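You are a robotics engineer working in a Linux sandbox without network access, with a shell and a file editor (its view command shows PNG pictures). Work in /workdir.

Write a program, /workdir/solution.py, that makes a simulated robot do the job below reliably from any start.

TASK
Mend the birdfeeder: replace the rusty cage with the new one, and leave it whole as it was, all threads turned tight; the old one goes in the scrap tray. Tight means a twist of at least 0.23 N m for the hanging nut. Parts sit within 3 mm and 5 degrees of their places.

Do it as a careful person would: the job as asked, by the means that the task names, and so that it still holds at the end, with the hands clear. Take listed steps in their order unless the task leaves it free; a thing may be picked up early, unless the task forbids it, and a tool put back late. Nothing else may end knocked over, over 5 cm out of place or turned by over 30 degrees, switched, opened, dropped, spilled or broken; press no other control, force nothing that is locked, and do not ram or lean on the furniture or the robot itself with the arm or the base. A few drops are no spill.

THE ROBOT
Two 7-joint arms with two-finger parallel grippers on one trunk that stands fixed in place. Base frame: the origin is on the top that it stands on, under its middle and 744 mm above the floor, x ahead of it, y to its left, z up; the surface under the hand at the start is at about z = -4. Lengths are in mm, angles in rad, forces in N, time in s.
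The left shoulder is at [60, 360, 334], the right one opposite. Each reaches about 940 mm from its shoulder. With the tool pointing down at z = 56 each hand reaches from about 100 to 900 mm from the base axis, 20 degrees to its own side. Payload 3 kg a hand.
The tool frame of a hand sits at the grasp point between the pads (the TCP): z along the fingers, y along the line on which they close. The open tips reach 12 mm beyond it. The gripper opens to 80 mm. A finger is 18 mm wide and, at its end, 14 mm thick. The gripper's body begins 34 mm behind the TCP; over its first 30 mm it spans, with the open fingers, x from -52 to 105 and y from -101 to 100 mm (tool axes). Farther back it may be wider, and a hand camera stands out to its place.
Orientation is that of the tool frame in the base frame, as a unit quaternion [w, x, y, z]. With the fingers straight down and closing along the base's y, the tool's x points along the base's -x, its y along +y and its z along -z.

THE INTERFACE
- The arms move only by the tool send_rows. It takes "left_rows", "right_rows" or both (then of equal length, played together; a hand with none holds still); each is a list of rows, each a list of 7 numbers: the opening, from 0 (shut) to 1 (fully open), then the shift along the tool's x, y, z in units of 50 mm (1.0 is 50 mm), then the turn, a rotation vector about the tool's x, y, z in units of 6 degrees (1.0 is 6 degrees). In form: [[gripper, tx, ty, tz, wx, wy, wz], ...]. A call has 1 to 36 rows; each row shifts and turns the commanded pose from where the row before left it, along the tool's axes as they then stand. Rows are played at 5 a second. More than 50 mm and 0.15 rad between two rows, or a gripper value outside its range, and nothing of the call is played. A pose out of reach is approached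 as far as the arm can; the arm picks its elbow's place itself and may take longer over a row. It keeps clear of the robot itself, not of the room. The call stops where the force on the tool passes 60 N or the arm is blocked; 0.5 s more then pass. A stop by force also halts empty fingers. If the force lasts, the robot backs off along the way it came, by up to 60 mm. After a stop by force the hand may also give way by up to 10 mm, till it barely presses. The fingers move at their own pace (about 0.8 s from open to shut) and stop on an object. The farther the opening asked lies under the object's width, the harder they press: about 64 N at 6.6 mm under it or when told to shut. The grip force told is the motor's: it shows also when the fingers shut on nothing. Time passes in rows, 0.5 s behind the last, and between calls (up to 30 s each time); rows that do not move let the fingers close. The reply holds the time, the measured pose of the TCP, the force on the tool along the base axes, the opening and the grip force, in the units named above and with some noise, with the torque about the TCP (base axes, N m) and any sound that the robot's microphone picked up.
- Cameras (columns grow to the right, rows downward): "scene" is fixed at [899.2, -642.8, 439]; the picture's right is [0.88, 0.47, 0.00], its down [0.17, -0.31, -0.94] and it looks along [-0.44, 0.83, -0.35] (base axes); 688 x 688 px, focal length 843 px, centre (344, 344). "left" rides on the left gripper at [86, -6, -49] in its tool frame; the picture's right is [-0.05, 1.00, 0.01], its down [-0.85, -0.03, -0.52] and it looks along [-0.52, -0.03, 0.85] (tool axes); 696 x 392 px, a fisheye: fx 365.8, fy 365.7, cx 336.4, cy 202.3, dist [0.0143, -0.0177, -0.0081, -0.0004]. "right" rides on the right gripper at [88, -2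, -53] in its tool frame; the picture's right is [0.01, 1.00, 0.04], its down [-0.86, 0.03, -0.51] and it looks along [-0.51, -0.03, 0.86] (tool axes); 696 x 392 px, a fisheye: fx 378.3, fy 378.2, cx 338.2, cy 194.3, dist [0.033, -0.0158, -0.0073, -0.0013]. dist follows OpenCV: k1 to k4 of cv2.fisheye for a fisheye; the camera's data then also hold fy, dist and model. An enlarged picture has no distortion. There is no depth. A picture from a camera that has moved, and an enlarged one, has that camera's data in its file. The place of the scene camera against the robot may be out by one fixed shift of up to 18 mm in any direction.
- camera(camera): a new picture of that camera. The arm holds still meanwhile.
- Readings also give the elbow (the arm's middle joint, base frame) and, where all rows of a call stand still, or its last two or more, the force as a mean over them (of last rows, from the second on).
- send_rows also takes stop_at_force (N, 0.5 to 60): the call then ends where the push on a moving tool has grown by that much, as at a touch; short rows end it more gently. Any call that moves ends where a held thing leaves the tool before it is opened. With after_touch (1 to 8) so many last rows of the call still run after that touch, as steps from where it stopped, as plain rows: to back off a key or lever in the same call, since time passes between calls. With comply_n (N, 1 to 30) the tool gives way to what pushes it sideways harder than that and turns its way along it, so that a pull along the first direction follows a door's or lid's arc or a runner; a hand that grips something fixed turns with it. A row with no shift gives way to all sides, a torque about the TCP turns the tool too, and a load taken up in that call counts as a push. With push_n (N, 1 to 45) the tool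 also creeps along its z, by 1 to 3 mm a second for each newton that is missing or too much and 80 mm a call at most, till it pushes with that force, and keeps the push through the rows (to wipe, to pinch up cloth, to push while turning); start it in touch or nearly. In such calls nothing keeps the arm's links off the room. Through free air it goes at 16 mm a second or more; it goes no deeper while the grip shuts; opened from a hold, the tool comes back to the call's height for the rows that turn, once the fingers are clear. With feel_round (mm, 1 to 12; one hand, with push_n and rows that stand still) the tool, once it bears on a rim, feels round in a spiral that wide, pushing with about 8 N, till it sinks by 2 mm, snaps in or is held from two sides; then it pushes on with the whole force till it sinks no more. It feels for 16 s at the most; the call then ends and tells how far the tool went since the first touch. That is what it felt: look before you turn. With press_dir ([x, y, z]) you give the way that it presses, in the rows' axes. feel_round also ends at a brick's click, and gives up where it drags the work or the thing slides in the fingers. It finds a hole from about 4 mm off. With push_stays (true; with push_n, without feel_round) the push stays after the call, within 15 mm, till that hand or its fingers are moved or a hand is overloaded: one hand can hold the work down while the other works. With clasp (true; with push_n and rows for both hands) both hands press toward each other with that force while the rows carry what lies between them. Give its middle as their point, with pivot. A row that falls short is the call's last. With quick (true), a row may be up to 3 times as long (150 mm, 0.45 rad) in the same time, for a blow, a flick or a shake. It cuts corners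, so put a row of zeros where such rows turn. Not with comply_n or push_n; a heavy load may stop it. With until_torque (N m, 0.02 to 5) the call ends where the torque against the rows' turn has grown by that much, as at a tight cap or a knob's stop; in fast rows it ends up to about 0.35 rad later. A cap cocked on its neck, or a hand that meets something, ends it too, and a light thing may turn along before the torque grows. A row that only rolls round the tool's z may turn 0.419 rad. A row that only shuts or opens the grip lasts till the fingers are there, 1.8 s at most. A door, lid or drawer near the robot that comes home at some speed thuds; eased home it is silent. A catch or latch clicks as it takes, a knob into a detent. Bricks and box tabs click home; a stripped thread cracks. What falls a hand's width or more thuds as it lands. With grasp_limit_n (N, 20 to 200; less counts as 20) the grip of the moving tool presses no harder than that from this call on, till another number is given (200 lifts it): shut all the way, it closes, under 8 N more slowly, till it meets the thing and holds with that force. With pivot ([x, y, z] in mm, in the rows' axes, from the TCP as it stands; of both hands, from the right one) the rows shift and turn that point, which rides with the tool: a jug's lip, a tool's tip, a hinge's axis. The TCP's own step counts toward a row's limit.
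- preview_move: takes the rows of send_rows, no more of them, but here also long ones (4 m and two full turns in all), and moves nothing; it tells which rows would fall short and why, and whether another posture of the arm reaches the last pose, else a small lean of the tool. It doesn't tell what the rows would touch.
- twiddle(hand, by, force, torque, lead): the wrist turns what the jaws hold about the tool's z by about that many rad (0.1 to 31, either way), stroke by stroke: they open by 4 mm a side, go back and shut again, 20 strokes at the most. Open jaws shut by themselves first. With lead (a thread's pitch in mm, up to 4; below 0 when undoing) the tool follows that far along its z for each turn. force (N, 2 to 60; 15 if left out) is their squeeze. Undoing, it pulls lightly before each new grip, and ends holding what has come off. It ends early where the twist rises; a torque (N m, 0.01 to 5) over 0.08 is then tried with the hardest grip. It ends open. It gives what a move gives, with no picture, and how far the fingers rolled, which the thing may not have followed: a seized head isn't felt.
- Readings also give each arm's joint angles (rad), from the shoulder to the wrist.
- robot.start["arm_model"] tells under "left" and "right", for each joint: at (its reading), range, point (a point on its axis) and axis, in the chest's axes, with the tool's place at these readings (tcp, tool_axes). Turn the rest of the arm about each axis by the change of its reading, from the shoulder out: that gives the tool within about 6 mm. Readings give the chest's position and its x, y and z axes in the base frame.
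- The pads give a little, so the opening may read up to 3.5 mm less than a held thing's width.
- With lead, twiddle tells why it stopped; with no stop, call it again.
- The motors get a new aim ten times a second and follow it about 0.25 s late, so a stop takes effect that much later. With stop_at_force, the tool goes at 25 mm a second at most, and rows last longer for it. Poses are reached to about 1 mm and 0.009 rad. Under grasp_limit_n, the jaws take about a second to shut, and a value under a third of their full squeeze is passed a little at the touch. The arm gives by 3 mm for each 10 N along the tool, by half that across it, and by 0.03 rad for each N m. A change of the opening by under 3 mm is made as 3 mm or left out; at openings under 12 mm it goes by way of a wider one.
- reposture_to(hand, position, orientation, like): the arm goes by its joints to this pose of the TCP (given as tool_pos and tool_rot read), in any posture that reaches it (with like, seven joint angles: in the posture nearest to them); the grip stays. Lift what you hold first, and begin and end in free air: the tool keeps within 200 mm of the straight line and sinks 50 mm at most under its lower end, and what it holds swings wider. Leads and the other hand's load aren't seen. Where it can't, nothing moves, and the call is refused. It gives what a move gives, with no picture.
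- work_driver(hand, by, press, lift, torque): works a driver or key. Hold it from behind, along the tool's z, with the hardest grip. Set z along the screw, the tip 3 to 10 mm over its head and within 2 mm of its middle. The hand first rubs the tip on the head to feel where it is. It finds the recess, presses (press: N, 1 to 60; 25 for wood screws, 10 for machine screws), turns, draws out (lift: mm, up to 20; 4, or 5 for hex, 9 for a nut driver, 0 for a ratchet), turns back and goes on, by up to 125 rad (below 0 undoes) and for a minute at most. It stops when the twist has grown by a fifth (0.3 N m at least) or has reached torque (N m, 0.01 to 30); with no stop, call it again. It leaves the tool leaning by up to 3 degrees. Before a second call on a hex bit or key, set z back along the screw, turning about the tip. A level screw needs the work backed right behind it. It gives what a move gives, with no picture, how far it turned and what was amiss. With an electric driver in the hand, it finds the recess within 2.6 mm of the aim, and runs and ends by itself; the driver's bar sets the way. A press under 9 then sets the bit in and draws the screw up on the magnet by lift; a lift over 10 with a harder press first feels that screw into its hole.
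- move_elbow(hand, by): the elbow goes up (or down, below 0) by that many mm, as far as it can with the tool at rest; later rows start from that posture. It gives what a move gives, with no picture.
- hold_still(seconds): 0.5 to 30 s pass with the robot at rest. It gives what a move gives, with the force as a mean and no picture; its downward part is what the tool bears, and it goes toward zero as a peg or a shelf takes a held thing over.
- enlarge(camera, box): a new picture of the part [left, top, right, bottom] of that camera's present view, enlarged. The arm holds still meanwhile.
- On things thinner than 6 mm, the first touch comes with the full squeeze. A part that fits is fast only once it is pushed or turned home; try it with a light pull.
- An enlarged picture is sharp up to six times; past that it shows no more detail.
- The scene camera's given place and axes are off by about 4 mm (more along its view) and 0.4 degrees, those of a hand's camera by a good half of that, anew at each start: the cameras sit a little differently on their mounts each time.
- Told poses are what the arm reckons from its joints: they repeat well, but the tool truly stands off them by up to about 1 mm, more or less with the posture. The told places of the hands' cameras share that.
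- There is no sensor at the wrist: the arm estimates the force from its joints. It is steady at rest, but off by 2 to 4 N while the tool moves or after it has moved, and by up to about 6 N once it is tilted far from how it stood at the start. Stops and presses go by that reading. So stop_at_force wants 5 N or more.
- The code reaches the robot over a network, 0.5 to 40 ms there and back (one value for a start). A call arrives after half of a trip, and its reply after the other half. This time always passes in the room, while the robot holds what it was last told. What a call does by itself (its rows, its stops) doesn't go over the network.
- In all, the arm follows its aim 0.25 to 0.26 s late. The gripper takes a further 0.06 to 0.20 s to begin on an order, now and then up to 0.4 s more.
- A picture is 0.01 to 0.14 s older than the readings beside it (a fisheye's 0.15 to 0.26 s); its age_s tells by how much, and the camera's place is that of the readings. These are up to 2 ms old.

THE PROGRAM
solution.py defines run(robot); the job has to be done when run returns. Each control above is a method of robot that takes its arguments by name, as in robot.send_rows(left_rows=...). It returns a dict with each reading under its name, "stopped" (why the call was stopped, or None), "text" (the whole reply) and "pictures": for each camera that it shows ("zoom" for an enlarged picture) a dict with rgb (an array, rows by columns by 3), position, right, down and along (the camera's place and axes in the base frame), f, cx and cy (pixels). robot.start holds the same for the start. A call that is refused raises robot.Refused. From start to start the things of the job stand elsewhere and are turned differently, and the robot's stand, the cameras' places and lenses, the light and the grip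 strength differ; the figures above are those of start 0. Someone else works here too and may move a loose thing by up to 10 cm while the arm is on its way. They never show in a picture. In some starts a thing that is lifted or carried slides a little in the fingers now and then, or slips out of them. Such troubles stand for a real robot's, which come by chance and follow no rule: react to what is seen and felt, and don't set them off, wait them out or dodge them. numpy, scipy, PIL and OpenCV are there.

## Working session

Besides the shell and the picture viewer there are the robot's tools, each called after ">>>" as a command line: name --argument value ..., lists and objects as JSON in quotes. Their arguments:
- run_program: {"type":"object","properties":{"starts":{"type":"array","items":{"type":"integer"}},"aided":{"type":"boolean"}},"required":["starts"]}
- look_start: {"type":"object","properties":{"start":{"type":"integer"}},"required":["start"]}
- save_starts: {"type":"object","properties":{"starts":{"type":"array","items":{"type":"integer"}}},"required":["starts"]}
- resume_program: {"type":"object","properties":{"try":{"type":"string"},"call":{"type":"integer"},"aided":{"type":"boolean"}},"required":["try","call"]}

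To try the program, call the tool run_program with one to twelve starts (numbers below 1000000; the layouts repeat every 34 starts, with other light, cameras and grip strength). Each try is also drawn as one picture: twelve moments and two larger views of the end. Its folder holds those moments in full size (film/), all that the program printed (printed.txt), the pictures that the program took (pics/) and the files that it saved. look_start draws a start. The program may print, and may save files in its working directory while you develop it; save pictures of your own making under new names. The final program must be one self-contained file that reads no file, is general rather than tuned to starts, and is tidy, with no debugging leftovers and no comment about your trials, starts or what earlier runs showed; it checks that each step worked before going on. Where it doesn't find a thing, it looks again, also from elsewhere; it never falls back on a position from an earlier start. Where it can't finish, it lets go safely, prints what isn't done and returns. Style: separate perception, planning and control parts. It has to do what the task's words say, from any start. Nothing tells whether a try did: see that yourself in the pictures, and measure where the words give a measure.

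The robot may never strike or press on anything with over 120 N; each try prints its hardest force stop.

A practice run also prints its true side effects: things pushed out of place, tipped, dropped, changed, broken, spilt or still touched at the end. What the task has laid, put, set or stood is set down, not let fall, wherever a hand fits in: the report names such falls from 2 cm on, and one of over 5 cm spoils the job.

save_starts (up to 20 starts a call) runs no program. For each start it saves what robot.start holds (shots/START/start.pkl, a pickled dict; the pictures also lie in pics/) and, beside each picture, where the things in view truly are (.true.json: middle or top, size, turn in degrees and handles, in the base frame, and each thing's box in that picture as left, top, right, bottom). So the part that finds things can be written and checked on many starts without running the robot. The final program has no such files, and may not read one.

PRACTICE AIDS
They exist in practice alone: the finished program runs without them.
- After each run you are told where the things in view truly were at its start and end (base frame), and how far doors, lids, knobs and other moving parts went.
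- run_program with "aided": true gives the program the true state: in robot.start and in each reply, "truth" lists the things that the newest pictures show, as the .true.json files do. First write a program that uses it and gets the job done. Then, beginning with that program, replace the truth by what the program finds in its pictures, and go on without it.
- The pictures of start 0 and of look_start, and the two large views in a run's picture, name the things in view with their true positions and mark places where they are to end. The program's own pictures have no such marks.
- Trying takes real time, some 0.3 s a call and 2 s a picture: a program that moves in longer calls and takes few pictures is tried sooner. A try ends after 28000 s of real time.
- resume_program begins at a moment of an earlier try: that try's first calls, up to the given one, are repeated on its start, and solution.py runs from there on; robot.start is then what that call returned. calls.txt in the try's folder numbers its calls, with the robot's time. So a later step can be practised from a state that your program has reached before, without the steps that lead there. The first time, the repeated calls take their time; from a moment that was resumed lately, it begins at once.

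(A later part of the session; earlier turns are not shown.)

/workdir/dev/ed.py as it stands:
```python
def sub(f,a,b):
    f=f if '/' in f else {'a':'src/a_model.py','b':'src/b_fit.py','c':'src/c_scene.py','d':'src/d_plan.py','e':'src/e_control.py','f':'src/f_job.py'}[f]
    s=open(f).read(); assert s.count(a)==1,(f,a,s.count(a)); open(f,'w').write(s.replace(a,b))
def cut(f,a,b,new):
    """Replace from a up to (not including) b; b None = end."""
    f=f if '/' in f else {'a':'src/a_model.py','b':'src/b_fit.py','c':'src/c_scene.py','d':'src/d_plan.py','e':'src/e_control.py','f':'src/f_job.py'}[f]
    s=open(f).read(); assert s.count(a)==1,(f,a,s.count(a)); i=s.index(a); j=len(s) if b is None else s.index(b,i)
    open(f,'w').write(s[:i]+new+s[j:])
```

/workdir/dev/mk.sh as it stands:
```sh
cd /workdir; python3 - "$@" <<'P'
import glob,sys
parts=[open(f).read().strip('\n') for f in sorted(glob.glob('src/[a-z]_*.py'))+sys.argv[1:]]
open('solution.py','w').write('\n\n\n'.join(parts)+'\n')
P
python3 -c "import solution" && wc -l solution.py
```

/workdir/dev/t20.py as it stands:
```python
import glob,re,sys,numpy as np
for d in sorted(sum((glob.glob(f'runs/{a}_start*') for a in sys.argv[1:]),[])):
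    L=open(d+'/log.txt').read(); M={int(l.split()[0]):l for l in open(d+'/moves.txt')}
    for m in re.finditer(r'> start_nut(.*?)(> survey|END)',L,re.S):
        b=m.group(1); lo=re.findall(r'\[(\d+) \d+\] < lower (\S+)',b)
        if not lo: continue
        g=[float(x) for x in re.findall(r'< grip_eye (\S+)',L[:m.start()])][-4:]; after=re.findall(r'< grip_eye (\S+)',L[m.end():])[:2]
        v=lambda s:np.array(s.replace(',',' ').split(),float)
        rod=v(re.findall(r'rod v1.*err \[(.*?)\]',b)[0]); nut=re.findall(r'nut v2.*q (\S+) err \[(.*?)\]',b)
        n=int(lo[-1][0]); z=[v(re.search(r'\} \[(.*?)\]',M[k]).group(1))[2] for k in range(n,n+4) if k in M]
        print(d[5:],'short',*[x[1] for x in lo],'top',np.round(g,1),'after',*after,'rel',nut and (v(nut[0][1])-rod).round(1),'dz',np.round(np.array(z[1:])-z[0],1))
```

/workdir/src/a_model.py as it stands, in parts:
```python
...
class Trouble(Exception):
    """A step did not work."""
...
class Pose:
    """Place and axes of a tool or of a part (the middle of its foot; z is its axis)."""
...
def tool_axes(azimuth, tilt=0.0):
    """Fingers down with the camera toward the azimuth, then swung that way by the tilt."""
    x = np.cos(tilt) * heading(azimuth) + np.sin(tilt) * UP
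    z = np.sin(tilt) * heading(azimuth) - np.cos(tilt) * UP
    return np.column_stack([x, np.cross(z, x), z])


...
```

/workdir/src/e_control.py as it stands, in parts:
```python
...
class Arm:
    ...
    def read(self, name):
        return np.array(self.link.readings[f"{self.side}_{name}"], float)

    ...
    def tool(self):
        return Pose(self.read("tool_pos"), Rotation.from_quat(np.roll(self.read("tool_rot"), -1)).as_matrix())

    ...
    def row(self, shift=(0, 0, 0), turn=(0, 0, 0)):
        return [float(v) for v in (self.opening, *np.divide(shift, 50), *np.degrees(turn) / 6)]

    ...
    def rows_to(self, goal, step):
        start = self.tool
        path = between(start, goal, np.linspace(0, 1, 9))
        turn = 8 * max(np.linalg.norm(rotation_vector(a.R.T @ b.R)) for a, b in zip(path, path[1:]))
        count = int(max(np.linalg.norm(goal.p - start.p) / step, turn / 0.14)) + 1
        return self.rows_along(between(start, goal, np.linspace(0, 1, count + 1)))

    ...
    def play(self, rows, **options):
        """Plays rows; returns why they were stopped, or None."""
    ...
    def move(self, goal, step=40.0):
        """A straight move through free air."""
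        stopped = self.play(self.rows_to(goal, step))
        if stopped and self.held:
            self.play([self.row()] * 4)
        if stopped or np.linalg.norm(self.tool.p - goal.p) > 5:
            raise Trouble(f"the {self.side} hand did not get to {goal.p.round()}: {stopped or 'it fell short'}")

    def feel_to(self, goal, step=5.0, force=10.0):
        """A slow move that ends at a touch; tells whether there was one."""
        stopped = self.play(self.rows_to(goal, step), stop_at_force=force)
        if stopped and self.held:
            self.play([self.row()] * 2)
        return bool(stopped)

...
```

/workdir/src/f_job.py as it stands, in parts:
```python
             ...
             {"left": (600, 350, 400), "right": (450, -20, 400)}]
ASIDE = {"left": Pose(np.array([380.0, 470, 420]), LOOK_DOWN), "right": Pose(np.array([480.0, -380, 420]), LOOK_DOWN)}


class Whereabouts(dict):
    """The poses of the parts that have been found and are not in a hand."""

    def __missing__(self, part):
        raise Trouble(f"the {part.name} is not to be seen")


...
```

>>> run_program --starts '[46,47,48,50,51,52,53,69,34006,680003,680015,78]' --aided true

```text
start 46: the program ran to its end; ended at 985 s after 852 calls; force stops 0; side effects: none; picture: runs/028_start46/film.png
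truly, at the start (base frame, mm): feeder base middle [549.0, 148.0, 88.0], turned 109.0 degrees; new cage middle [583.0, 275.0, 61.0], turned 177.0 degrees; green hood middle [549.0, 148.0, 138.0], turned 109.0 degrees; hanging nut middle [549.0, 148.0, 181.0], turned -137.0 degrees; rusty cage middle [549.0, 148.0, 65.0], turned 109.0 degrees; feeder scrap top [382.0, -147.0, 12.0], turned -101.0 degrees; bird feeder leaflet middle [289.0, 249.0, 141.0], turned 80.0 degrees; scrap tray middle [382.0, -147.0, 23.0], turned -101.0 degrees; cork project board middle [413.0, 110.0, 4.0], turned 80.0 degrees
truly, at the end (base frame, mm): feeder base middle [552.0, 144.0, 88.0], turned 45.0 degrees; new cage middle [552.0, 145.0, 65.0], turned 95.0 degrees; green hood middle [553.0, 144.0, 138.0], turned 46.0 degrees; hanging nut middle [552.0, 144.0, 180.0], turned -37.0 degrees; rusty cage middle [384.0, -148.0, 64.0], turned 126.0 degrees; feeder scrap top [382.0, -147.0, 12.0], turned -101.0 degrees; bird feeder leaflet middle [289.0, 249.0, 141.0], turned 80.0 degrees; scrap tray middle [382.0, -147.0, 23.0], turned -101.0 degrees
Trouble: the hanging nut is not where it should be.
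The feeder is mended.

start 47: the program ran to its end; ended at 972 s after 826 calls; force stops 0; side effects: none; picture: runs/028_start47/film.png
truly, at the start (base frame, mm): feeder base middle [542.0, 26.0, 87.0], turned 57.0 degrees; new cage middle [466.0, 313.0, 58.0], turned -156.0 degrees; green hood middle [542.0, 26.0, 141.0], turned 57.0 degrees; hanging nut middle [542.0, 26.0, 185.0], turned 57.0 degrees; rusty cage middle [542.0, 26.0, 63.0], turned 57.0 degrees; feeder scrap top [427.0, -233.0, 6.0], turned -94.0 degrees; scrap tray middle [427.0, -233.0, 18.0], turned -94.0 degrees
truly, at the end (base frame, mm): feeder base middle [547.0, 25.0, 87.0], turned 43.0 degrees; new cage middle [546.0, 25.0, 63.0], turned -172.0 degrees; green hood middle [547.0, 25.0, 141.0], turned 43.0 degrees; hanging nut middle [547.0, 25.0, 185.0], turned -141.0 degrees; rusty cage middle [426.0, -234.0, 62.0], turned 59.0 degrees; feeder scrap top [427.0, -233.0, 6.0], turned -94.0 degrees; scrap tray middle [427.0, -233.0, 18.0], turned -94.0 degrees; bird feeder leaflet middle [273.0, 160.0, 125.0], turned 91.0 degrees
The feeder is mended.

start 48: the program ran to its end; ended at 916 s after 768 calls; force stops 0; side effects: none; picture: runs/028_start48/film.png
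truly, at the start (base frame, mm): feeder base middle [482.0, 106.0, 80.0], turned 55.0 degrees; new cage middle [514.0, 299.0, 53.0], turned -3.0 degrees; green hood middle [482.0, 106.0, 129.0], turned 55.0 degrees; hanging nut middle [482.0, 106.0, 169.0], turned 55.0 degrees; rusty cage middle [482.0, 106.0, 58.0], turned 55.0 degrees; feeder scrap top [394.0, -162.0, 6.0], turned 169.0 degrees; scrap tray middle [394.0, -162.0, 17.0], turned 169.0 degrees; bird feeder leaflet middle [305.0, 222.0, 131.0], turned 75.0 degrees
truly, at the end (base frame, mm): feeder base middle [479.0, 106.0, 80.0], turned -20.0 degrees; new cage middle [479.0, 106.0, 58.0], turned -90.0 degrees; green hood middle [479.0, 106.0, 129.0], turned -23.0 degrees; hanging nut middle [479.0, 106.0, 169.0], turned 44.0 degrees; rusty cage middle [393.0, -162.0, 57.0], turned 66.0 degrees; feeder scrap top [394.0, -162.0, 6.0], turned 169.0 degrees; bird feeder leaflet middle [305.0, 222.0, 131.0], turned 75.0 degrees; scrap tray middle [394.0, -162.0, 17.0], turned 169.0 degrees
The feeder is mended.

start 50: the program ran to its end; ended at 892 s after 736 calls; force stops 0; side effects: none; picture: runs/028_start50/film.png
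truly, at the start (base frame, mm): feeder base middle [484.0, 36.0, 85.0], turned 39.0 degrees; new cage middle [613.0, 270.0, 57.0], turned -162.0 degrees; green hood middle [484.0, 36.0, 136.0], turned 39.0 degrees; hanging nut middle [484.0, 36.0, 179.0], turned 113.0 degrees; rusty cage middle [484.0, 36.0, 62.0], turned 39.0 degrees; feeder scrap top [384.0, -127.0, 8.0], turned -98.0 degrees; bird feeder leaflet middle [327.0, 282.0, 127.0], turned 73.0 degrees; cork project board middle [442.0, 131.0, 0.0], turned 73.0 degrees; scrap tray middle [384.0, -127.0, 19.0], turned -98.0 degrees
truly, at the end (base frame, mm): feeder base middle [485.0, 38.0, 85.0], turned 25.0 degrees; new cage middle [484.0, 39.0, 62.0], turned 174.0 degrees; green hood middle [485.0, 38.0, 136.0], turned -35.0 degrees; hanging nut middle [485.0, 38.0, 179.0], turned -116.0 degrees; rusty cage middle [384.0, -125.0, 61.0], turned 48.0 degrees; feeder scrap top [384.0, -127.0, 8.0], turned -98.0 degrees; bird feeder leaflet middle [327.0, 283.0, 127.0], turned 73.0 degrees; scrap tray middle [384.0, -127.0, 19.0], turned -98.0 degrees
The feeder is mended.

start 51: the program ran to its end; ended at 869 s after 727 calls; force stops 0; side effects: none; picture: runs/028_start51/film.png
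truly, at the start (base frame, mm): feeder base middle [507.0, 88.0, 84.0], turned 86.0 degrees; new cage middle [486.0, 249.0, 56.0], turned 175.0 degrees; green hood middle [507.0, 88.0, 134.0], turned 86.0 degrees; hanging nut middle [507.0, 88.0, 176.0], turned -131.0 degrees; rusty cage middle [507.0, 88.0, 61.0], turned 86.0 degrees; feeder scrap top [448.0, -155.0, 8.0], turned 105.0 degrees; scrap tray middle [448.0, -155.0, 19.0], turned 105.0 degrees; bird feeder leaflet middle [260.0, 237.0, 133.0], turned 93.0 degrees; cork project board middle [416.0, 126.0, -1.0], turned 93.0 degrees
truly, at the end (base frame, mm): feeder base middle [515.0, 95.0, 84.0], turned 84.0 degrees; new cage middle [515.0, 94.0, 61.0], turned 170.0 degrees; green hood middle [515.0, 94.0, 134.0], turned 84.0 degrees; hanging nut middle [515.0, 95.0, 176.0], turned 80.0 degrees; rusty cage middle [447.0, -154.0, 60.0], turned 90.0 degrees; feeder scrap top [448.0, -155.0, 8.0], turned 105.0 degrees; scrap tray middle [448.0, -155.0, 19.0], turned 105.0 degrees; bird feeder leaflet middle [261.0, 237.0, 133.0], turned 93.0 degrees
The feeder is mended.

start 52: the program ran to its end; ended at 941 s after 802 calls; force stops 0; side effects: none; picture: runs/028_start52/film.png
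truly, at the start (base frame, mm): feeder base middle [559.0, 84.0, 89.0], turned 64.0 degrees; new cage middle [559.0, 288.0, 59.0], turned 114.0 degrees; green hood middle [559.0, 84.0, 143.0], turned 64.0 degrees; hanging nut middle [559.0, 84.0, 189.0], turned 74.0 degrees; rusty cage middle [559.0, 84.0, 64.0], turned 64.0 degrees; feeder scrap top [396.0, -156.0, 7.0], turned -27.0 degrees; scrap tray middle [396.0, -156.0, 18.0], turned -27.0 degrees; bird feeder leaflet middle [304.0, 215.0, 131.0], turned 80.0 degrees
truly, at the end (base frame, mm): feeder base middle [557.0, 85.0, 89.0], turned 60.0 degrees; new cage middle [556.0, 84.0, 64.0], turned 110.0 degrees; green hood middle [556.0, 85.0, 143.0], turned 57.0 degrees; hanging nut middle [557.0, 85.0, 188.0], turned -10.0 degrees; rusty cage middle [396.0, -155.0, 63.0], turned 67.0 degrees; feeder scrap top [396.0, -156.0, 7.0], turned -27.0 degrees; bird feeder leaflet middle [304.0, 215.0, 131.0], turned 80.0 degrees; scrap tray middle [396.0, -156.0, 18.0], turned -27.0 degrees
Trouble: the hood has left the fingers.
The feeder is mended.

start 53: the program ran to its end; ended at 501 s after 591 calls; force stops 0; side effects: floor lamp is still touched; picture: runs/028_start53/film.png
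truly, at the start (base frame, mm): feeder base middle [561.0, 53.0, 85.0], turned 103.0 degrees; new cage middle [479.0, 205.0, 56.0], turned -119.0 degrees; green hood middle [561.0, 53.0, 138.0], turned 103.0 degrees; hanging nut middle [561.0, 53.0, 183.0], turned -81.0 degrees; rusty cage middle [561.0, 53.0, 61.0], turned 103.0 degrees; feeder scrap top [510.0, -270.0, 5.0], turned -80.0 degrees; bird feeder leaflet middle [303.0, 87.0, 126.0], turned 95.0 degrees; scrap tray middle [510.0, -270.0, 15.0], turned -80.0 degrees; cork project board middle [464.0, -16.0, -4.0], turned 95.0 degrees
truly, at the end (base frame, mm): feeder base middle [561.0, 53.0, 85.0], turned 103.0 degrees; new cage middle [479.0, 205.0, 56.0], turned -119.0 degrees; green hood middle [561.0, 53.0, 138.0], turned 103.0 degrees; hanging nut middle [561.0, 53.0, 183.0], turned -81.0 degrees; rusty cage middle [561.0, 53.0, 61.0], turned 103.0 degrees; feeder scrap top [510.0, -270.0, 5.0], turned -80.0 degrees; scrap tray middle [510.0, -270.0, 15.0], turned -80.0 degrees
Trouble: the left hand did not get to [560.  52. 246.]: it fell short.
Trouble: the left hand did not get to [561.  54. 245.]: it fell short.
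Trouble: the left hand did not get to [561.  53. 245.]: it fell short.
Trouble: the left hand did not get to [561.  53. 245.]: it fell short.
Trouble: the left hand did not get to [561.  53. 246.]: it fell short.
Trouble: the left hand did not get to [561.  54. 245.]: it fell short.
Trouble: the left hand did not get to [561.  53. 245.]: it fell short.
Trouble: the left hand did not get to [561.  54. 245.]: it fell short.
Trouble: the left hand did not get to [561.  53. 245.]: it fell short.
Trouble: the left hand did not get to [561.  53. 245.]: it fell short.
Trouble: the left hand did not get to [561.  54. 245.]: it fell short.
Trouble: the left hand did not get to [561.  53. 245.]: it fell short.
Trouble: the left hand did not get to [380. 470. 420.]: it fell short.
Not done: undo the hanging nut; take the hanging nut off; take the hood off; take the collar off; put the rusty cage in the scrap tray; put the new cage on; put the collar on; put the hood on; put the hanging nut on; tighten the hanging nut

start 69: the program ran to its end; ended at 973 s after 792 calls; force stops 0; side effects: none; picture: runs/028_start69/film.png
truly, at the start (base frame, mm): feeder base middle [540.0, 56.0, 95.0], turned 136.0 degrees; new cage middle [531.0, 272.0, 65.0], turned -44.0 degrees; green hood middle [540.0, 56.0, 150.0], turned 136.0 degrees; hanging nut middle [540.0, 56.0, 196.0], turned 136.0 degrees; rusty cage middle [540.0, 56.0, 70.0], turned 136.0 degrees; feeder scrap top [418.0, -176.0, 12.0], turned 6.0 degrees
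truly, at the end (base frame, mm): feeder base middle [541.0, 58.0, 95.0], turned 112.0 degrees; new cage middle [541.0, 59.0, 70.0], turned -73.0 degrees; green hood middle [542.0, 59.0, 150.0], turned 112.0 degrees; hanging nut middle [541.0, 58.0, 196.0], turned -12.0 degrees; rusty cage middle [418.0, -172.0, 69.0], turned 142.0 degrees; feeder scrap top [418.0, -175.0, 12.0], turned 6.0 degrees; scrap tray middle [418.0, -175.0, 22.0], turned 6.0 degrees; bird feeder leaflet middle [263.0, 176.0, 135.0], turned 93.0 degrees
The feeder is mended.

start 34006: the program ran to its end; ended at 1004 s after 854 calls; force stops 0; side effects: none; picture: runs/028_start34006/film.png
truly, at the start (base frame, mm): feeder base middle [560.0, 81.0, 89.0], turned 80.0 degrees; new cage middle [446.0, 273.0, 59.0], turned -143.0 degrees; green hood middle [560.0, 81.0, 143.0], turned 80.0 degrees; hanging nut middle [560.0, 81.0, 188.0], turned -75.0 degrees; rusty cage middle [560.0, 81.0, 64.0], turned 80.0 degrees; feeder scrap top [459.0, -208.0, 7.0], turned -70.0 degrees; scrap tray middle [459.0, -208.0, 17.0], turned -70.0 degrees; bird feeder leaflet middle [279.0, 132.0, 133.0], turned 93.0 degrees; cork project board middle [437.0, 27.0, -1.0], turned 93.0 degrees
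truly, at the end (base frame, mm): feeder base middle [564.0, 85.0, 89.0], turned 75.0 degrees; new cage middle [565.0, 85.0, 64.0], turned -151.0 degrees; green hood middle [565.0, 84.0, 143.0], turned 76.0 degrees; hanging nut middle [564.0, 85.0, 188.0], turned 54.0 degrees; rusty cage middle [461.0, -207.0, 63.0], turned 82.0 degrees; feeder scrap top [460.0, -208.0, 7.0], turned -70.0 degrees; scrap tray middle [460.0, -208.0, 17.0], turned -70.0 degrees; bird feeder leaflet middle [279.0, 133.0, 133.0], turned 93.0 degrees
The feeder is mended.

start 680003: the program ran to its end; ended at 891 s after 747 calls; force stops 0; side effects: none; picture: runs/028_start680003/film.png
truly, at the start (base frame, mm): feeder base middle [532.0, 112.0, 86.0], turned 42.0 degrees; new cage middle [501.0, 266.0, 56.0], turned 165.0 degrees; green hood middle [532.0, 112.0, 141.0], turned 42.0 degrees; hanging nut middle [532.0, 112.0, 189.0], turned -128.0 degrees; rusty cage middle [532.0, 112.0, 61.0], turned 42.0 degrees; feeder scrap top [343.0, -182.0, 3.0], turned 157.0 degrees; bird feeder leaflet middle [323.0, 221.0, 122.0], turned 73.0 degrees
truly, at the end (base frame, mm): feeder base middle [538.0, 115.0, 86.0], turned 36.0 degrees; new cage middle [538.0, 115.0, 61.0], turned 162.0 degrees; green hood middle [538.0, 115.0, 141.0], turned 36.0 degrees; hanging nut middle [538.0, 115.0, 187.0], turned -92.0 degrees; rusty cage middle [344.0, -179.0, 60.0], turned 43.0 degrees; feeder scrap top [343.0, -182.0, 3.0], turned 157.0 degrees; bird feeder leaflet middle [323.0, 221.0, 122.0], turned 73.0 degrees
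Trouble: the hanging nut has left the fingers.
The feeder is mended.

start 680015: the program ran to its end; ended at 967 s after 814 calls; force stops 0; side effects: none; picture: runs/028_start680015/film.png
truly, at the start (base frame, mm): feeder base middle [547.0, -9.0, 84.0], turned 55.0 degrees; new cage middle [638.0, 289.0, 57.0], turned -66.0 degrees; green hood middle [547.0, -9.0, 133.0], turned 55.0 degrees; hanging nut middle [547.0, -9.0, 175.0], turned -38.0 degrees; rusty cage middle [547.0, -9.0, 62.0], turned 55.0 degrees; feeder scrap top [451.0, -211.0, 11.0], turned -99.0 degrees; bird feeder leaflet middle [350.0, 202.0, 129.0], turned 80.0 degrees; cork project board middle [475.0, 60.0, 2.0], turned 80.0 degrees; scrap tray middle [451.0, -211.0, 22.0], turned -99.0 degrees
truly, at the end (base frame, mm): feeder base middle [544.0, -4.0, 84.0], turned 60.0 degrees; new cage middle [544.0, -4.0, 62.0], turned -77.0 degrees; green hood middle [544.0, -4.0, 133.0], turned 2.0 degrees; hanging nut middle [544.0, -4.0, 174.0], turned 9.0 degrees; rusty cage middle [450.0, -211.0, 62.0], turned 71.0 degrees; feeder scrap top [452.0, -211.0, 11.0], turned -99.0 degrees; bird feeder leaflet middle [350.0, 202.0, 129.0], turned 80.0 degrees; scrap tray middle [452.0, -211.0, 22.0], turned -99.0 degrees
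The feeder is mended.

start 78: the program ran to its end; ended at 878 s after 738 calls; force stops 0; side effects: none; picture: runs/028_start78/film.png
truly, at the start (base frame, mm): feeder base middle [555.0, 18.0, 88.0], turned 30.0 degrees; new cage middle [559.0, 243.0, 58.0], turned 15.0 degrees; green hood middle [555.0, 18.0, 141.0], turned 30.0 degrees; hanging nut middle [555.0, 18.0, 186.0], turned 30.0 degrees; rusty cage middle [555.0, 18.0, 63.0], turned 30.0 degrees; feeder scrap top [382.0, -187.0, 6.0], turned -95.0 degrees; scrap tray middle [382.0, -187.0, 16.0], turned -95.0 degrees; bird feeder leaflet middle [321.0, 217.0, 130.0], turned 78.0 degrees
truly, at the end (base frame, mm): feeder base middle [551.0, 24.0, 88.0], turned 29.0 degrees; new cage middle [551.0, 24.0, 63.0], turned 4.0 degrees; green hood middle [551.0, 24.0, 141.0], turned 30.0 degrees; hanging nut middle [551.0, 24.0, 186.0], turned 168.0 degrees; rusty cage middle [384.0, -186.0, 62.0], turned 41.0 degrees; feeder scrap top [382.0, -186.0, 6.0], turned -95.0 degrees; bird feeder leaflet middle [321.0, 217.0, 130.0], turned 78.0 degrees; scrap tray middle [382.0, -186.0, 16.0], turned -95.0 degrees
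The feeder is mended.
```

View /workdir/runs/028_start53/film.png

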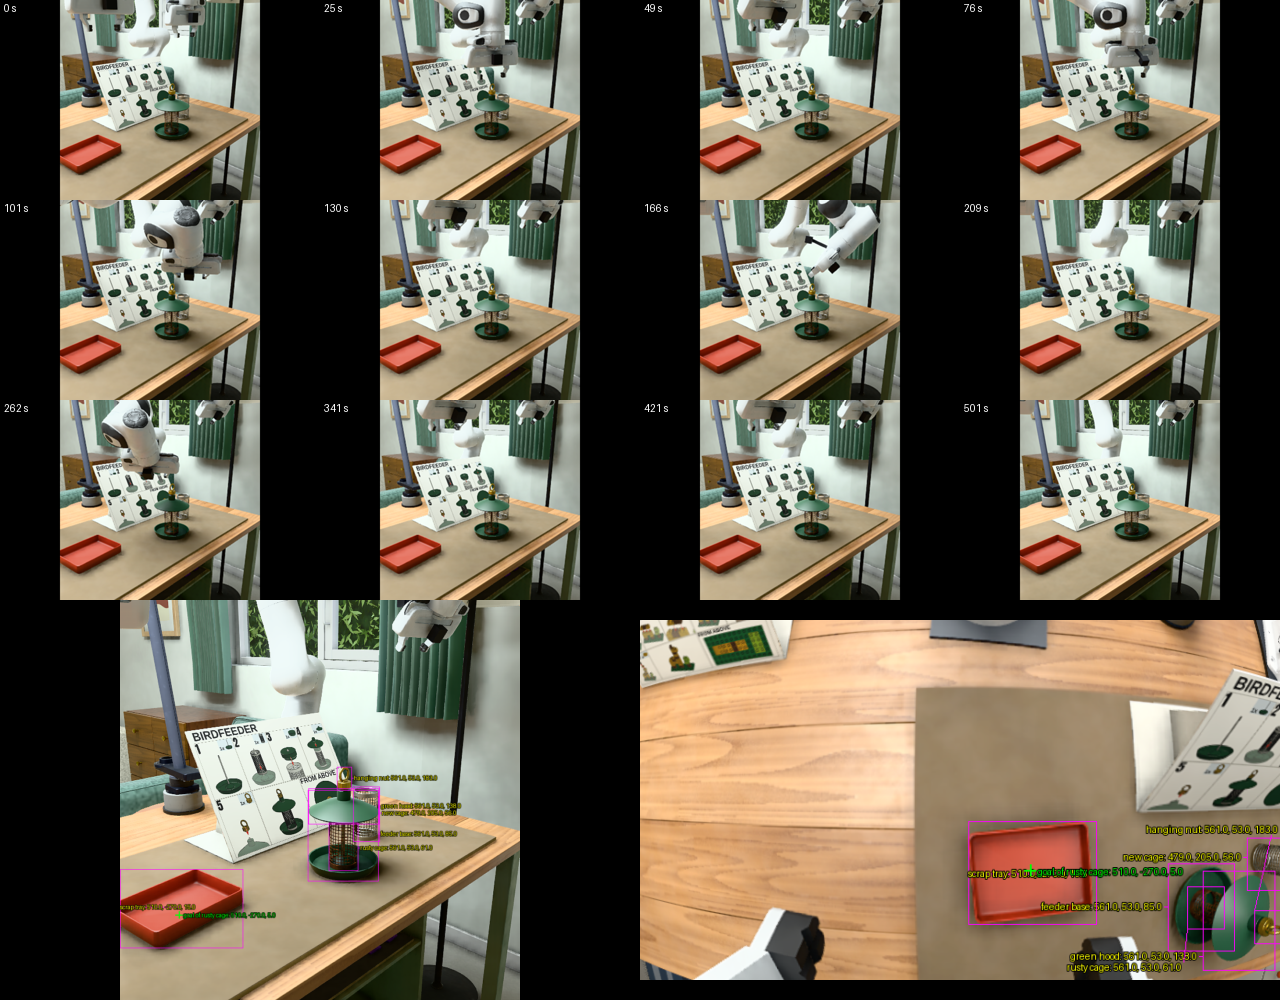

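```bash
cd /workdir && grep " left " runs/028_start53/moves.txt | head -14 | cut -c1-150; grep -E "text|joints" runs/028_start53/log.txt | head -8 | cut -c1-250; grep " left " runs/028_start53/moves.txt | tail -3 | cut -c1-150; grep -l lamp shots/*/pics/*.true.json | head -5; grep -h -o '"name": "[^"]*"' shots/*/pics/*.true.json | sort | uniq -c
```

```text
2 1.7 left 5 {} [539.6, 290.4, 410.0] [-0.7, -0.2, 0.1] [0.17, -0.26, -0.33] 80.0 0.0 None
5 3.9 left 1 {} [539.6, 290.4, 410.1] [-0.5, -0.1, 0.2] [0.17, -0.15, -0.32] 80.0 0.0 None
10 10.4 left 7 {} [380.6, 469.1, 418.8] [0.2, -5.4, -0.5] [0.94, 0.04, -0.26] 80.0 0.0 None
49 43.8 left 13 {} [564.2, 52.6, 251.3] [-0.2, -0.5, 0.1] [0.27, -0.01, -0.31] 80.0 0.0 None
51 46.0 left 8 {} [539.6, 291.2, 409.7] [-0.6, -0.7, -1.7] [0.32, -0.12, -0.21] 80.0 0.0 None
54 48.6 left 1 {} [539.2, 291.0, 409.7] [-0.5, 0.1, -0.3] [0.3, -0.12, -0.14] 80.0 0.1 None
59 51.6 left 6 {} [380.4, 470.1, 418.7] [2.4, -4.3, 0.2] [0.75, 0.11, -0.41] 80.0 0.0 None
98 83.8 left 13 {} [565.0, 52.8, 250.3] [0.0, 0.1, 0.8] [0.2, 0.07, -0.18] 80.0 0.0 None
100 86.0 left 8 {} [539.5, 291.4, 409.7] [0.2, -0.3, -0.2] [0.23, -0.05, -0.13] 80.0 0.1 None
103 89.3 left 1 {} [539.8, 291.2, 409.4] [0.0, 0.5, -0.1] [0.18, 0.0, 0.02] 80.0 0.0 None
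108 93.3 left 7 {} [380.3, 469.9, 419.6] [0.7, -6.4, -1.4] [1.01, 0.03, -0.34] 80.0 0.1 None
147 125.9 left 13 {} [566.2, 53.8, 251.0] [0.3, 0.0, 0.3] [0.22, 0.14, -0.17] 80.0 0.0 None
149 128.0 left 8 {} [539.3, 290.9, 409.8] [-0.5, 0.1, -0.5] [0.43, -0.05, -0.13] 80.0 0.1 None
152 130.6 left 1 {} [539.6, 290.4, 409.7] [0.0, 0.3, 0.2] [0.41, -0.06, 0.0] 80.0 0.1 None
[8 5]    joints [0.1 0.2 0.  1.6 0.1 1.9 0.1] [0.2 0.3 0.1 1.5 0.2 1.9 0.4]
[57 49]    joints [0.  0.2 0.1 1.6 0.1 1.9 0.1] [0.1 0.3 0.3 1.5 0.2 1.9 0.4]
[106 91]    joints [0.  0.2 0.1 1.6 0.1 1.9 0.1] [0.1 0.3 0.3 1.5 0.1 1.9 0.4]
[155 131]    joints [-0.   0.2  0.1  1.6  0.1  1.9  0.1] [-0.   0.3  0.5  1.5  0.1  1.9  0.5]
[204 173]    joints [-0.   0.1  0.2  1.6  0.1  1.9  0.1] [-0.1  0.3  0.6  1.5  0.1  1.9  0.5]
[253 214]    joints [-0.1  0.2  0.2  1.6  0.   1.9  0.1] [-0.2  0.4  0.7  1.5  0.   1.9  0.5]
[302 254]    joints [-0.1  0.2  0.2  1.6  0.   1.9  0.1] [-0.4  0.4  0.9  1.5 -0.   1.9  0.6]
[351 296]    joints [-0.1  0.1  0.3  1.6  0.   1.9  0.1] [-0.5  0.5  1.1  1.5 -0.1  1.9  0.7]
550 466.4 left 6 {} [381.0, 470.5, 419.9] [2.4, -4.7, -2.6] [0.64, 0.21, -0.59] 80.0 0.0 None
589 497.9 left 13 {} [564.6, 52.1, 251.6] [0.8, 1.4, 0.3] [0.07, 0.01, -0.25] 80.0 0.1 None
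591 501.0 left 13 {} [377.3, 470.4, 414.0] [1.1, -3.3, -11.1] [-0.22, 0.55, -0.36] 80.0 0.0 None
    261 "name": "bird feeder leaflet"
    153 "name": "cork project board"
    300 "name": "feeder base"
    300 "name": "feeder scrap"
    300 "name": "green hood"
    300 "name": "hanging nut"
    300 "name": "new cage"
    300 "name": "rusty cage"
    246 "name": "scrap tray"
```

```bash
cd /workdir && for s in 46 47 48 50 51 52 69 34006 680003 680015 78; do echo $s $(grep joints runs/028_start$s/log.txt | tail -1 | cut -d' ' -f3-) $(grep -c "preview" runs/028_start$s/log.txt) $(grep -c "> is_threaded" runs/028_start$s/log.txt) $(grep END runs/028_start$s/log.txt); done; grep -B4 -m1 "not where it should" runs/028_start46/log.txt | cut -c1-170; python3 dev/t20.py 028_start{46,47,48,50,51,52,69,34006,680003,680015,78} 2>&1 | cut -c1-200 | tail -22
```

```text
46 joints [0.1 0.2 0. 1.6 0.1 1.9 0.1] [ 0.4 0.3 -0.1 1.5 0.2 1.9 0.4] 0 9 [852 985] END cpu 70
47 joints [0. 0.2 0.1 1.6 0.1 1.9 0.1] [ 0.6 0.3 -0.3 1.5 0.3 1.9 0.3] 0 9 [826 972] END cpu 61
48 joints [0. 0.2 0.1 1.6 0.1 1.9 0.1] [ 0.6 0.3 -0.3 1.5 0.3 1.9 0.3] 0 9 [768 916] END cpu 59
50 joints [0. 0.2 0.1 1.6 0.1 1.9 0.1] [ 0.6 0.3 -0.3 1.4 0.3 2. 0.3] 0 9 [736 892] END cpu 60
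51 joints [0. 0.2 0.1 1.6 0.1 1.9 0.1] [ 0.6 0.3 -0.3 1.5 0.3 1.9 0.3] 0 9 [727 869] END cpu 59
52 joints [-0. 0.2 0.1 1.6 0.1 1.9 0.1] [ 0.6 0.3 -0.3 1.5 0.3 1.9 0.3] 0 10 [802 941] END cpu 70
69 joints [0. 0.2 0.1 1.6 0.1 1.9 0.1] [ 0.6 0.3 -0.3 1.5 0.3 2. 0.3] 0 9 [792 973] END cpu 58
34006 joints [0. 0.2 0.1 1.6 0.1 1.9 0.1] [ 0.6 0.3 -0.2 1.5 0.3 1.9 0.3] 0 9 [854 1004] END cpu 62
680003 joints [-0.1 0.2 0.2 1.6 0. 1.9 0.1] [ 0.5 0.3 -0.1 1.5 0.2 1.9 0.4] 0 10 [747 891] END cpu 86
680015 joints [0. 0.2 0.1 1.6 0.1 1.9 0.1] [ 0.7 0.3 -0.4 1.5 0.3 2. 0.3] 0 9 [814 967] END cpu 59
78 joints [0. 0.2 0.1 1.6 0.1 1.9 0.1] [ 0.6 0.3 -0.3 1.5 0.3 1.9 0.3] 0 9 [738 878] END cpu 58
[507 612] < working_grip right [528.3  19.2  23.3] az 270 tilt 0 reach True touch 0 crowd 0
[507 612] > pick hanging nut
[515 621]    truth hanging nut [529.0, 20.0, 29.0] -> [454.0, 54.0, 29.0] tilt 0
[515 621]    fit115 hanging nut v1 [516.2  21.4  15.8] lean 0.0 q 0.04 err [ 62.2 -32.6   7. ] tilt 0 yaw -24 by 127.0 tint 0.00
[515 621] ! pick Trouble('the hanging nut is not where it should be')
```

```bash
cd /workdir && cat > dev/e9.py <<'EOF'
exec(open('dev/ed.py').read())
cut('f','ASIDE = {','\n\nclass Whereabouts','''ASIDE = {"left": Pose(np.array([380.0, 355, 420]), tool_axes(np.radians(105))),      # edge-on to the other arm
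         "right": Pose(np.array([420.0, -360, 420]), tool_axes(np.radians(255)))}
''')
cut('e','''        """A straight move through free air."""''','''    def feel_to''','''        """A straight move through free air; an arm that lags behind is sent the rest of the way."""
        for _ in range(2):
            if stopped := self.play(self.rows_to(goal, step)):
                self.play([self.row()] * 4)
                break
            if np.linalg.norm(self.tool.p - goal.p) < 5:
                return
        raise Trouble(f"the {self.side} hand did not get to {goal.p.round()}: {stopped or 'it fell short'}")

''')
EOF
python3 dev/e9.py; cat dev/drops.py; python3 dev/drops.py 0:n1x.6,c1x.5,w1x.5 4:n1x.15,w1x.85,c2d.5 2:h1x.5,w1x.3 7:h1x.3,n2x.5 14:h2x.6,o1x.5 15:h1x.2,c1x.5 ; sh dev/mk.sh dev/harness.py dev/inject.py
```

```text
# usage: drops.py start:part@carry/phase/fraction,... ; writes dev/inject.py   (part: n h c o w; carry = n-th pick of it; phase: u(p) x(across) d(own))
import sys, pickle
P={}
for a in sys.argv[1:]:
    k,l=a.split(':'); st=pickle.load(open(f'shots/{k}/start.pkl','rb'))
    P[round(st['left_tool_pos'][0]),round(st['left_tool_pos'][1])]=[(dict(n='hanging nut',h='hood',c='collar',o='rusty cage',w='new cage')[x[0]],int(x[1]),x[2],float(x[3:])) for x in l.split(',')]
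open('dev/inject.py','w').write('''
# ---- development only: opens the fingers on purpose, to practise picking up ----
_PLANS = %r
_D = dict(plan=[], picks=Counter())
_pick, _move, _run2 = Job.pick, Arm.move, run
def _p(self, part, grip):
    arm = _pick(self, part, grip); _D['picks'][part.name] += not _D.get('rescue'); return arm
Job.pick = _p
_stand = Job.retrieve
def _s(self, part):
    _D['rescue'] = True
    try: return _stand(self, part)
    finally: _D['rescue'] = False
Job.retrieve = _s
def _m(self, goal, step=40.0):
    d = goal.p - self.tool.p
    phase = 'x' if apart(goal.p, self.tool.p) > 40 else 'u' if d[2] > 14 else 'd' if d[2] < -3 else ''
    for item in _D['plan']:
        if self.held and not _D.get('rescue') and item[:3] == (self.held.name, _D['picks'][self.held.name], phase):
            _D['plan'].remove(item)
            _move(self, between(self.tool, goal, [item[3]])[0], step)
            log('INJECT', item, (self.tool @ self.hold).p)
            self.link.call('send_rows', **{self.side + '_rows': [[(self.width + 8) / 80] + [0.0] * 6] * 3})
            self.play([self.row()] * 3)
    _move(self, goal, step)
Arm.move = _m
_feel = Arm.feel_to
def _ft(self, goal, step=5.0, force=10.0):
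    if force == 12 and any(i[:3] == (self.held.name, _D['picks'][self.held.name], 'd') for i in _D['plan']) and not _D.get('rescue'): _m(self, goal)
    return _feel(self, goal, step, force)
Arm.feel_to = _ft
def run(robot):
    x, y = robot.start['left_tool_pos'][:2]
    _D['plan'] = next((list(v) for k, v in _PLANS.items() if abs(k[0] - x) + abs(k[1] - y) < 1.6), [])
    _run2(robot)
''' % P)
1982 solution.py
```

>>> run_program --starts '[53,87,45,0,4,2,7,14,15]' --aided true

```text
start 53: the program ran to its end; ended at 945 s after 796 calls; force stops 0; side effects: none; picture: runs/029_start53/film.png
truly, at the start (base frame, mm): feeder base middle [561.0, 53.0, 85.0], turned 103.0 degrees; new cage middle [479.0, 205.0, 56.0], turned -119.0 degrees; green hood middle [561.0, 53.0, 138.0], turned 103.0 degrees; hanging nut middle [561.0, 53.0, 183.0], turned -81.0 degrees; rusty cage middle [561.0, 53.0, 61.0], turned 103.0 degrees; feeder scrap top [510.0, -270.0, 5.0], turned -80.0 degrees; bird feeder leaflet middle [303.0, 87.0, 126.0], turned 95.0 degrees; scrap tray middle [510.0, -270.0, 15.0], turned -80.0 degrees; cork project board middle [464.0, -16.0, -4.0], turned 95.0 degrees
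truly, at the end (base frame, mm): feeder base middle [582.0, 56.0, 85.0], turned 96.0 degrees; new cage middle [582.0, 57.0, 61.0], turned -130.0 degrees; green hood middle [582.0, 57.0, 138.0], turned 96.0 degrees; hanging nut middle [582.0, 56.0, 182.0], turned 115.0 degrees; rusty cage middle [510.0, -269.0, 60.0], turned 107.0 degrees; feeder scrap top [510.0, -270.0, 5.0], turned -80.0 degrees; scrap tray middle [510.0, -270.0, 15.0], turned -80.0 degrees; cork project board middle [464.0, -16.0, -4.0], turned 95.0 degrees
The feeder is mended.

start 87: the program ran to its end; ended at 964 s after 804 calls; force stops 0; side effects: none; picture: runs/029_start87/film.png
truly, at the start (base frame, mm): feeder base middle [561.0, 53.0, 85.0], turned 103.0 degrees; new cage middle [479.0, 205.0, 56.0], turned -119.0 degrees; green hood middle [561.0, 53.0, 138.0], turned 103.0 degrees; hanging nut middle [561.0, 53.0, 183.0], turned -81.0 degrees; rusty cage middle [561.0, 53.0, 61.0], turned 103.0 degrees; feeder scrap top [510.0, -270.0, 5.0], turned -80.0 degrees; scrap tray middle [510.0, -270.0, 15.0], turned -80.0 degrees; cork project board middle [464.0, -16.0, -4.0], turned 95.0 degrees
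truly, at the end (base frame, mm): feeder base middle [567.0, 54.0, 85.0], turned 99.0 degrees; new cage middle [568.0, 54.0, 61.0], turned -126.0 degrees; green hood middle [567.0, 53.0, 138.0], turned 98.0 degrees; hanging nut middle [567.0, 54.0, 182.0], turned 114.0 degrees; rusty cage middle [511.0, -268.0, 60.0], turned 105.0 degrees; feeder scrap top [510.0, -270.0, 5.0], turned -80.0 degrees; scrap tray middle [510.0, -270.0, 15.0], turned -80.0 degrees; cork project board middle [464.0, -16.0, -4.0], turned 95.0 degrees
The feeder is mended.

start 45: the program ran to its end; ended at 1195 s after 982 calls; force stops 0; side effects: none; picture: runs/029_start45/film.png
truly, at the start (base frame, mm): feeder base middle [552.0, -35.0, 94.0], turned 121.0 degrees; new cage middle [475.0, 178.0, 64.0], turned -18.0 degrees; green hood middle [552.0, -35.0, 148.0], turned 121.0 degrees; hanging nut middle [552.0, -35.0, 193.0], turned 121.0 degrees; rusty cage middle [552.0, -35.0, 69.0], turned 121.0 degrees; feeder scrap top [430.0, -264.0, 12.0], turned -14.0 degrees; scrap tray middle [430.0, -264.0, 24.0], turned -14.0 degrees; bird feeder leaflet middle [319.0, 124.0, 131.0], turned 83.0 degrees
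truly, at the end (base frame, mm): feeder base middle [564.0, -35.0, 94.0], turned 87.0 degrees; new cage middle [564.0, -36.0, 69.0], turned -52.0 degrees; green hood middle [565.0, -36.0, 148.0], turned 86.0 degrees; hanging nut middle [564.0, -35.0, 193.0], turned 7.0 degrees; rusty cage middle [427.0, -267.0, 68.0], turned -132.0 degrees; feeder scrap top [427.0, -268.0, 12.0], turned -14.0 degrees; bird feeder leaflet middle [319.0, 124.0, 131.0], turned 83.0 degrees; scrap tray middle [427.0, -268.0, 24.0], turned -14.0 degrees; cork project board middle [450.0, -12.0, 3.0], turned 83.0 degrees
Trouble: the rusty cage has left the fingers.
Trouble: the collar is not where it should be.
The feeder is mended.

start 0: the program ran to its end; ended at 1524 s after 1195 calls; force stops 0; side effects: none; picture: runs/029_start0/film.png
truly, at the start (base frame, mm): feeder base middle [483.0, 41.0, 95.0], turned 104.0 degrees; new cage middle [463.0, 349.0, 64.0], turned -165.0 degrees; green hood middle [483.0, 41.0, 153.0], turned 104.0 degrees; hanging nut middle [483.0, 41.0, 201.0], turned -143.0 degrees; rusty cage middle [483.0, 41.0, 69.0], turned 104.0 degrees; feeder scrap top [411.0, -158.0, 8.0], turned -120.0 degrees; bird feeder leaflet middle [294.0, 213.0, 128.0], turned 85.0 degrees; scrap tray middle [411.0, -158.0, 19.0], turned -120.0 degrees; cork project board middle [428.0, 85.0, 0.0], turned 85.0 degrees
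truly, at the end (base frame, mm): feeder base middle [491.0, 50.0, 95.0], turned 102.0 degrees; new cage middle [491.0, 50.0, 69.0], turned 142.0 degrees; green hood middle [491.0, 50.0, 152.0], turned 102.0 degrees; hanging nut middle [491.0, 50.0, 200.0], turned 65.0 degrees; rusty cage middle [413.0, -156.0, 68.0], turned 109.0 degrees; feeder scrap top [411.0, -158.0, 8.0], turned -120.0 degrees; bird feeder leaflet middle [294.0, 213.0, 128.0], turned 85.0 degrees; scrap tray middle [411.0, -158.0, 19.0], turned -120.0 degrees
Trouble: the hanging nut has left the fingers.
Trouble: the collar has left the fingers.
Trouble: the fingers did not close on the collar.
Trouble: the new cage has left the fingers.
Trouble: the new cage has left the fingers.
Trouble: the new cage has left the fingers.
The feeder is mended.

start 4: the program ran to its end; ended at 1380 s after 1098 calls; force stops 0; side effects: none; picture: runs/029_start4/film.png
truly, at the start (base frame, mm): feeder base middle [572.0, 47.0, 89.0], turned 62.0 degrees; new cage middle [519.0, 251.0, 59.0], turned 67.0 degrees; green hood middle [572.0, 47.0, 143.0], turned 62.0 degrees; hanging nut middle [572.0, 47.0, 189.0], turned 128.0 degrees; rusty cage middle [572.0, 47.0, 64.0], turned 62.0 degrees; feeder scrap top [417.0, -217.0, 6.0], turned 173.0 degrees; bird feeder leaflet middle [358.0, 175.0, 130.0], turned 76.0 degrees; scrap tray middle [417.0, -217.0, 17.0], turned 173.0 degrees; cork project board middle [469.0, 29.0, -2.0], turned 76.0 degrees
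truly, at the end (base frame, mm): feeder base middle [579.0, 53.0, 89.0], turned 58.0 degrees; new cage middle [580.0, 53.0, 64.0], turned 120.0 degrees; green hood middle [579.0, 54.0, 143.0], turned 58.0 degrees; hanging nut middle [579.0, 53.0, 188.0], turned -128.0 degrees; rusty cage middle [410.0, -258.0, 63.0], turned 64.0 degrees; feeder scrap top [409.0, -259.0, 6.0], turned 151.0 degrees; bird feeder leaflet middle [358.0, 176.0, 130.0], turned 76.0 degrees; scrap tray middle [409.0, -259.0, 17.0], turned 151.0 degrees; cork project board middle [469.0, 29.0, -2.0], turned 76.0 degrees
Trouble: the hanging nut has left the fingers.
Trouble: the new cage has left the fingers.
Trouble: the collar has left the fingers.
The feeder is mended.

start 2: the program ran to its end; ended at 1056 s after 846 calls; force stops 0; side effects: none; picture: runs/029_start2/film.png
truly, at the start (base frame, mm): feeder base middle [492.0, 91.0, 81.0], turned 81.0 degrees; new cage middle [534.0, 319.0, 53.0], turned 136.0 degrees; green hood middle [492.0, 91.0, 131.0], turned 81.0 degrees; hanging nut middle [492.0, 91.0, 174.0], turned 81.0 degrees; rusty cage middle [492.0, 91.0, 58.0], turned 81.0 degrees; feeder scrap top [327.0, -153.0, 4.0], turned -113.0 degrees; bird feeder leaflet middle [247.0, 248.0, 123.0], turned 75.0 degrees; scrap tray middle [327.0, -153.0, 15.0], turned -113.0 degrees; cork project board middle [363.0, 100.0, -4.0], turned 75.0 degrees
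truly, at the end (base frame, mm): feeder base middle [494.0, 95.0, 81.0], turned 83.0 degrees; new cage middle [494.0, 94.0, 58.0], turned 125.0 degrees; green hood middle [494.0, 94.0, 132.0], turned -171.0 degrees; hanging nut middle [494.0, 95.0, 174.0], turned -74.0 degrees; rusty cage middle [329.0, -151.0, 57.0], turned 94.0 degrees; feeder scrap top [327.0, -153.0, 4.0], turned -113.0 degrees; bird feeder leaflet middle [247.0, 248.0, 123.0], turned 75.0 degrees
Trouble: the hood has left the fingers.
Trouble: the new cage has left the fingers.
The feeder is mended.

start 7: the program ran to its end; ended at 1246 s after 1009 calls; force stops 0; side effects: none; picture: runs/029_start7/film.png
truly, at the start (base frame, mm): feeder base middle [577.0, 114.0, 90.0], turned 50.0 degrees; new cage middle [530.0, 295.0, 59.0], turned 41.0 degrees; green hood middle [577.0, 114.0, 146.0], turned 50.0 degrees; hanging nut middle [577.0, 114.0, 194.0], turned -50.0 degrees; rusty cage middle [577.0, 114.0, 64.0], turned 50.0 degrees; feeder scrap top [452.0, -130.0, 4.0], turned 79.0 degrees; bird feeder leaflet middle [294.0, 244.0, 126.0], turned 87.0 degrees; scrap tray middle [452.0, -130.0, 15.0], turned 79.0 degrees
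truly, at the end (base frame, mm): feeder base middle [577.0, 115.0, 90.0], turned 48.0 degrees; new cage middle [578.0, 114.0, 64.0], turned 38.0 degrees; green hood middle [578.0, 115.0, 146.0], turned 152.0 degrees; hanging nut middle [577.0, 115.0, 192.0], turned 112.0 degrees; rusty cage middle [451.0, -128.0, 63.0], turned 48.0 degrees; feeder scrap top [452.0, -130.0, 4.0], turned 79.0 degrees; bird feeder leaflet middle [294.0, 245.0, 126.0], turned 87.0 degrees; scrap tray middle [452.0, -130.0, 15.0], turned 79.0 degrees
Trouble: the hood has left the fingers.
Trouble: the hood has left the fingers.
Trouble: the hanging nut has left the fingers.
Trouble: the hanging nut has left the fingers.
The feeder is mended.

start 14: the program ran to its end; ended at 1170 s after 985 calls; force stops 0; side effects: none; picture: runs/029_start14/film.png
truly, at the start (base frame, mm): feeder base middle [482.0, 106.0, 80.0], turned 55.0 degrees; new cage middle [514.0, 299.0, 53.0], turned -3.0 degrees; green hood middle [482.0, 106.0, 129.0], turned 55.0 degrees; hanging nut middle [482.0, 106.0, 169.0], turned 55.0 degrees; rusty cage middle [482.0, 106.0, 58.0], turned 55.0 degrees; feeder scrap top [394.0, -162.0, 6.0], turned 169.0 degrees; bird feeder leaflet middle [305.0, 222.0, 131.0], turned 75.0 degrees; scrap tray middle [394.0, -162.0, 17.0], turned 169.0 degrees
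truly, at the end (base frame, mm): feeder base middle [489.0, 111.0, 80.0], turned 56.0 degrees; new cage middle [489.0, 111.0, 58.0], turned -12.0 degrees; green hood middle [489.0, 111.0, 129.0], turned 153.0 degrees; hanging nut middle [489.0, 111.0, 169.0], turned -85.0 degrees; rusty cage middle [395.0, -161.0, 57.0], turned 93.0 degrees; feeder scrap top [394.0, -162.0, 6.0], turned 169.0 degrees; bird feeder leaflet middle [305.0, 222.0, 131.0], turned 75.0 degrees; scrap tray middle [394.0, -162.0, 17.0], turned 169.0 degrees
Trouble: the rusty cage has left the fingers.
Trouble: the hood has left the fingers.
The feeder is mended.

start 15: the program ran to its end; ended at 1425 s after 1159 calls; force stops 0; side effects: none; picture: runs/029_start15/film.png
truly, at the start (base frame, mm): feeder base middle [547.0, -9.0, 84.0], turned 55.0 degrees; new cage middle [638.0, 289.0, 57.0], turned -66.0 degrees; green hood middle [547.0, -9.0, 133.0], turned 55.0 degrees; hanging nut middle [547.0, -9.0, 175.0], turned -38.0 degrees; rusty cage middle [547.0, -9.0, 62.0], turned 55.0 degrees; feeder scrap top [451.0, -211.0, 11.0], turned -99.0 degrees; bird feeder leaflet middle [350.0, 202.0, 129.0], turned 80.0 degrees; scrap tray middle [451.0, -211.0, 22.0], turned -99.0 degrees
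truly, at the end (base frame, mm): feeder base middle [538.0, -12.0, 84.0], turned 76.0 degrees; new cage middle [538.0, -12.0, 62.0], turned -65.0 degrees; green hood middle [538.0, -12.0, 133.0], turned 13.0 degrees; hanging nut middle [538.0, -12.0, 174.0], turned 42.0 degrees; rusty cage middle [471.0, -206.0, 62.0], turned 78.0 degrees; feeder scrap top [452.0, -211.0, 11.0], turned -99.0 degrees; bird feeder leaflet middle [350.0, 202.0, 129.0], turned 80.0 degrees; scrap tray middle [452.0, -211.0, 22.0], turned -99.0 degrees
Trouble: the hood has left the fingers.
Trouble: the collar has left the fingers.
Trouble: the hand met something on its way to the collar.
Trouble: the collar has left the fingers.
Trouble: the hood has left the fingers.
Trouble: the hood has left the fingers.
The feeder is mended.
```

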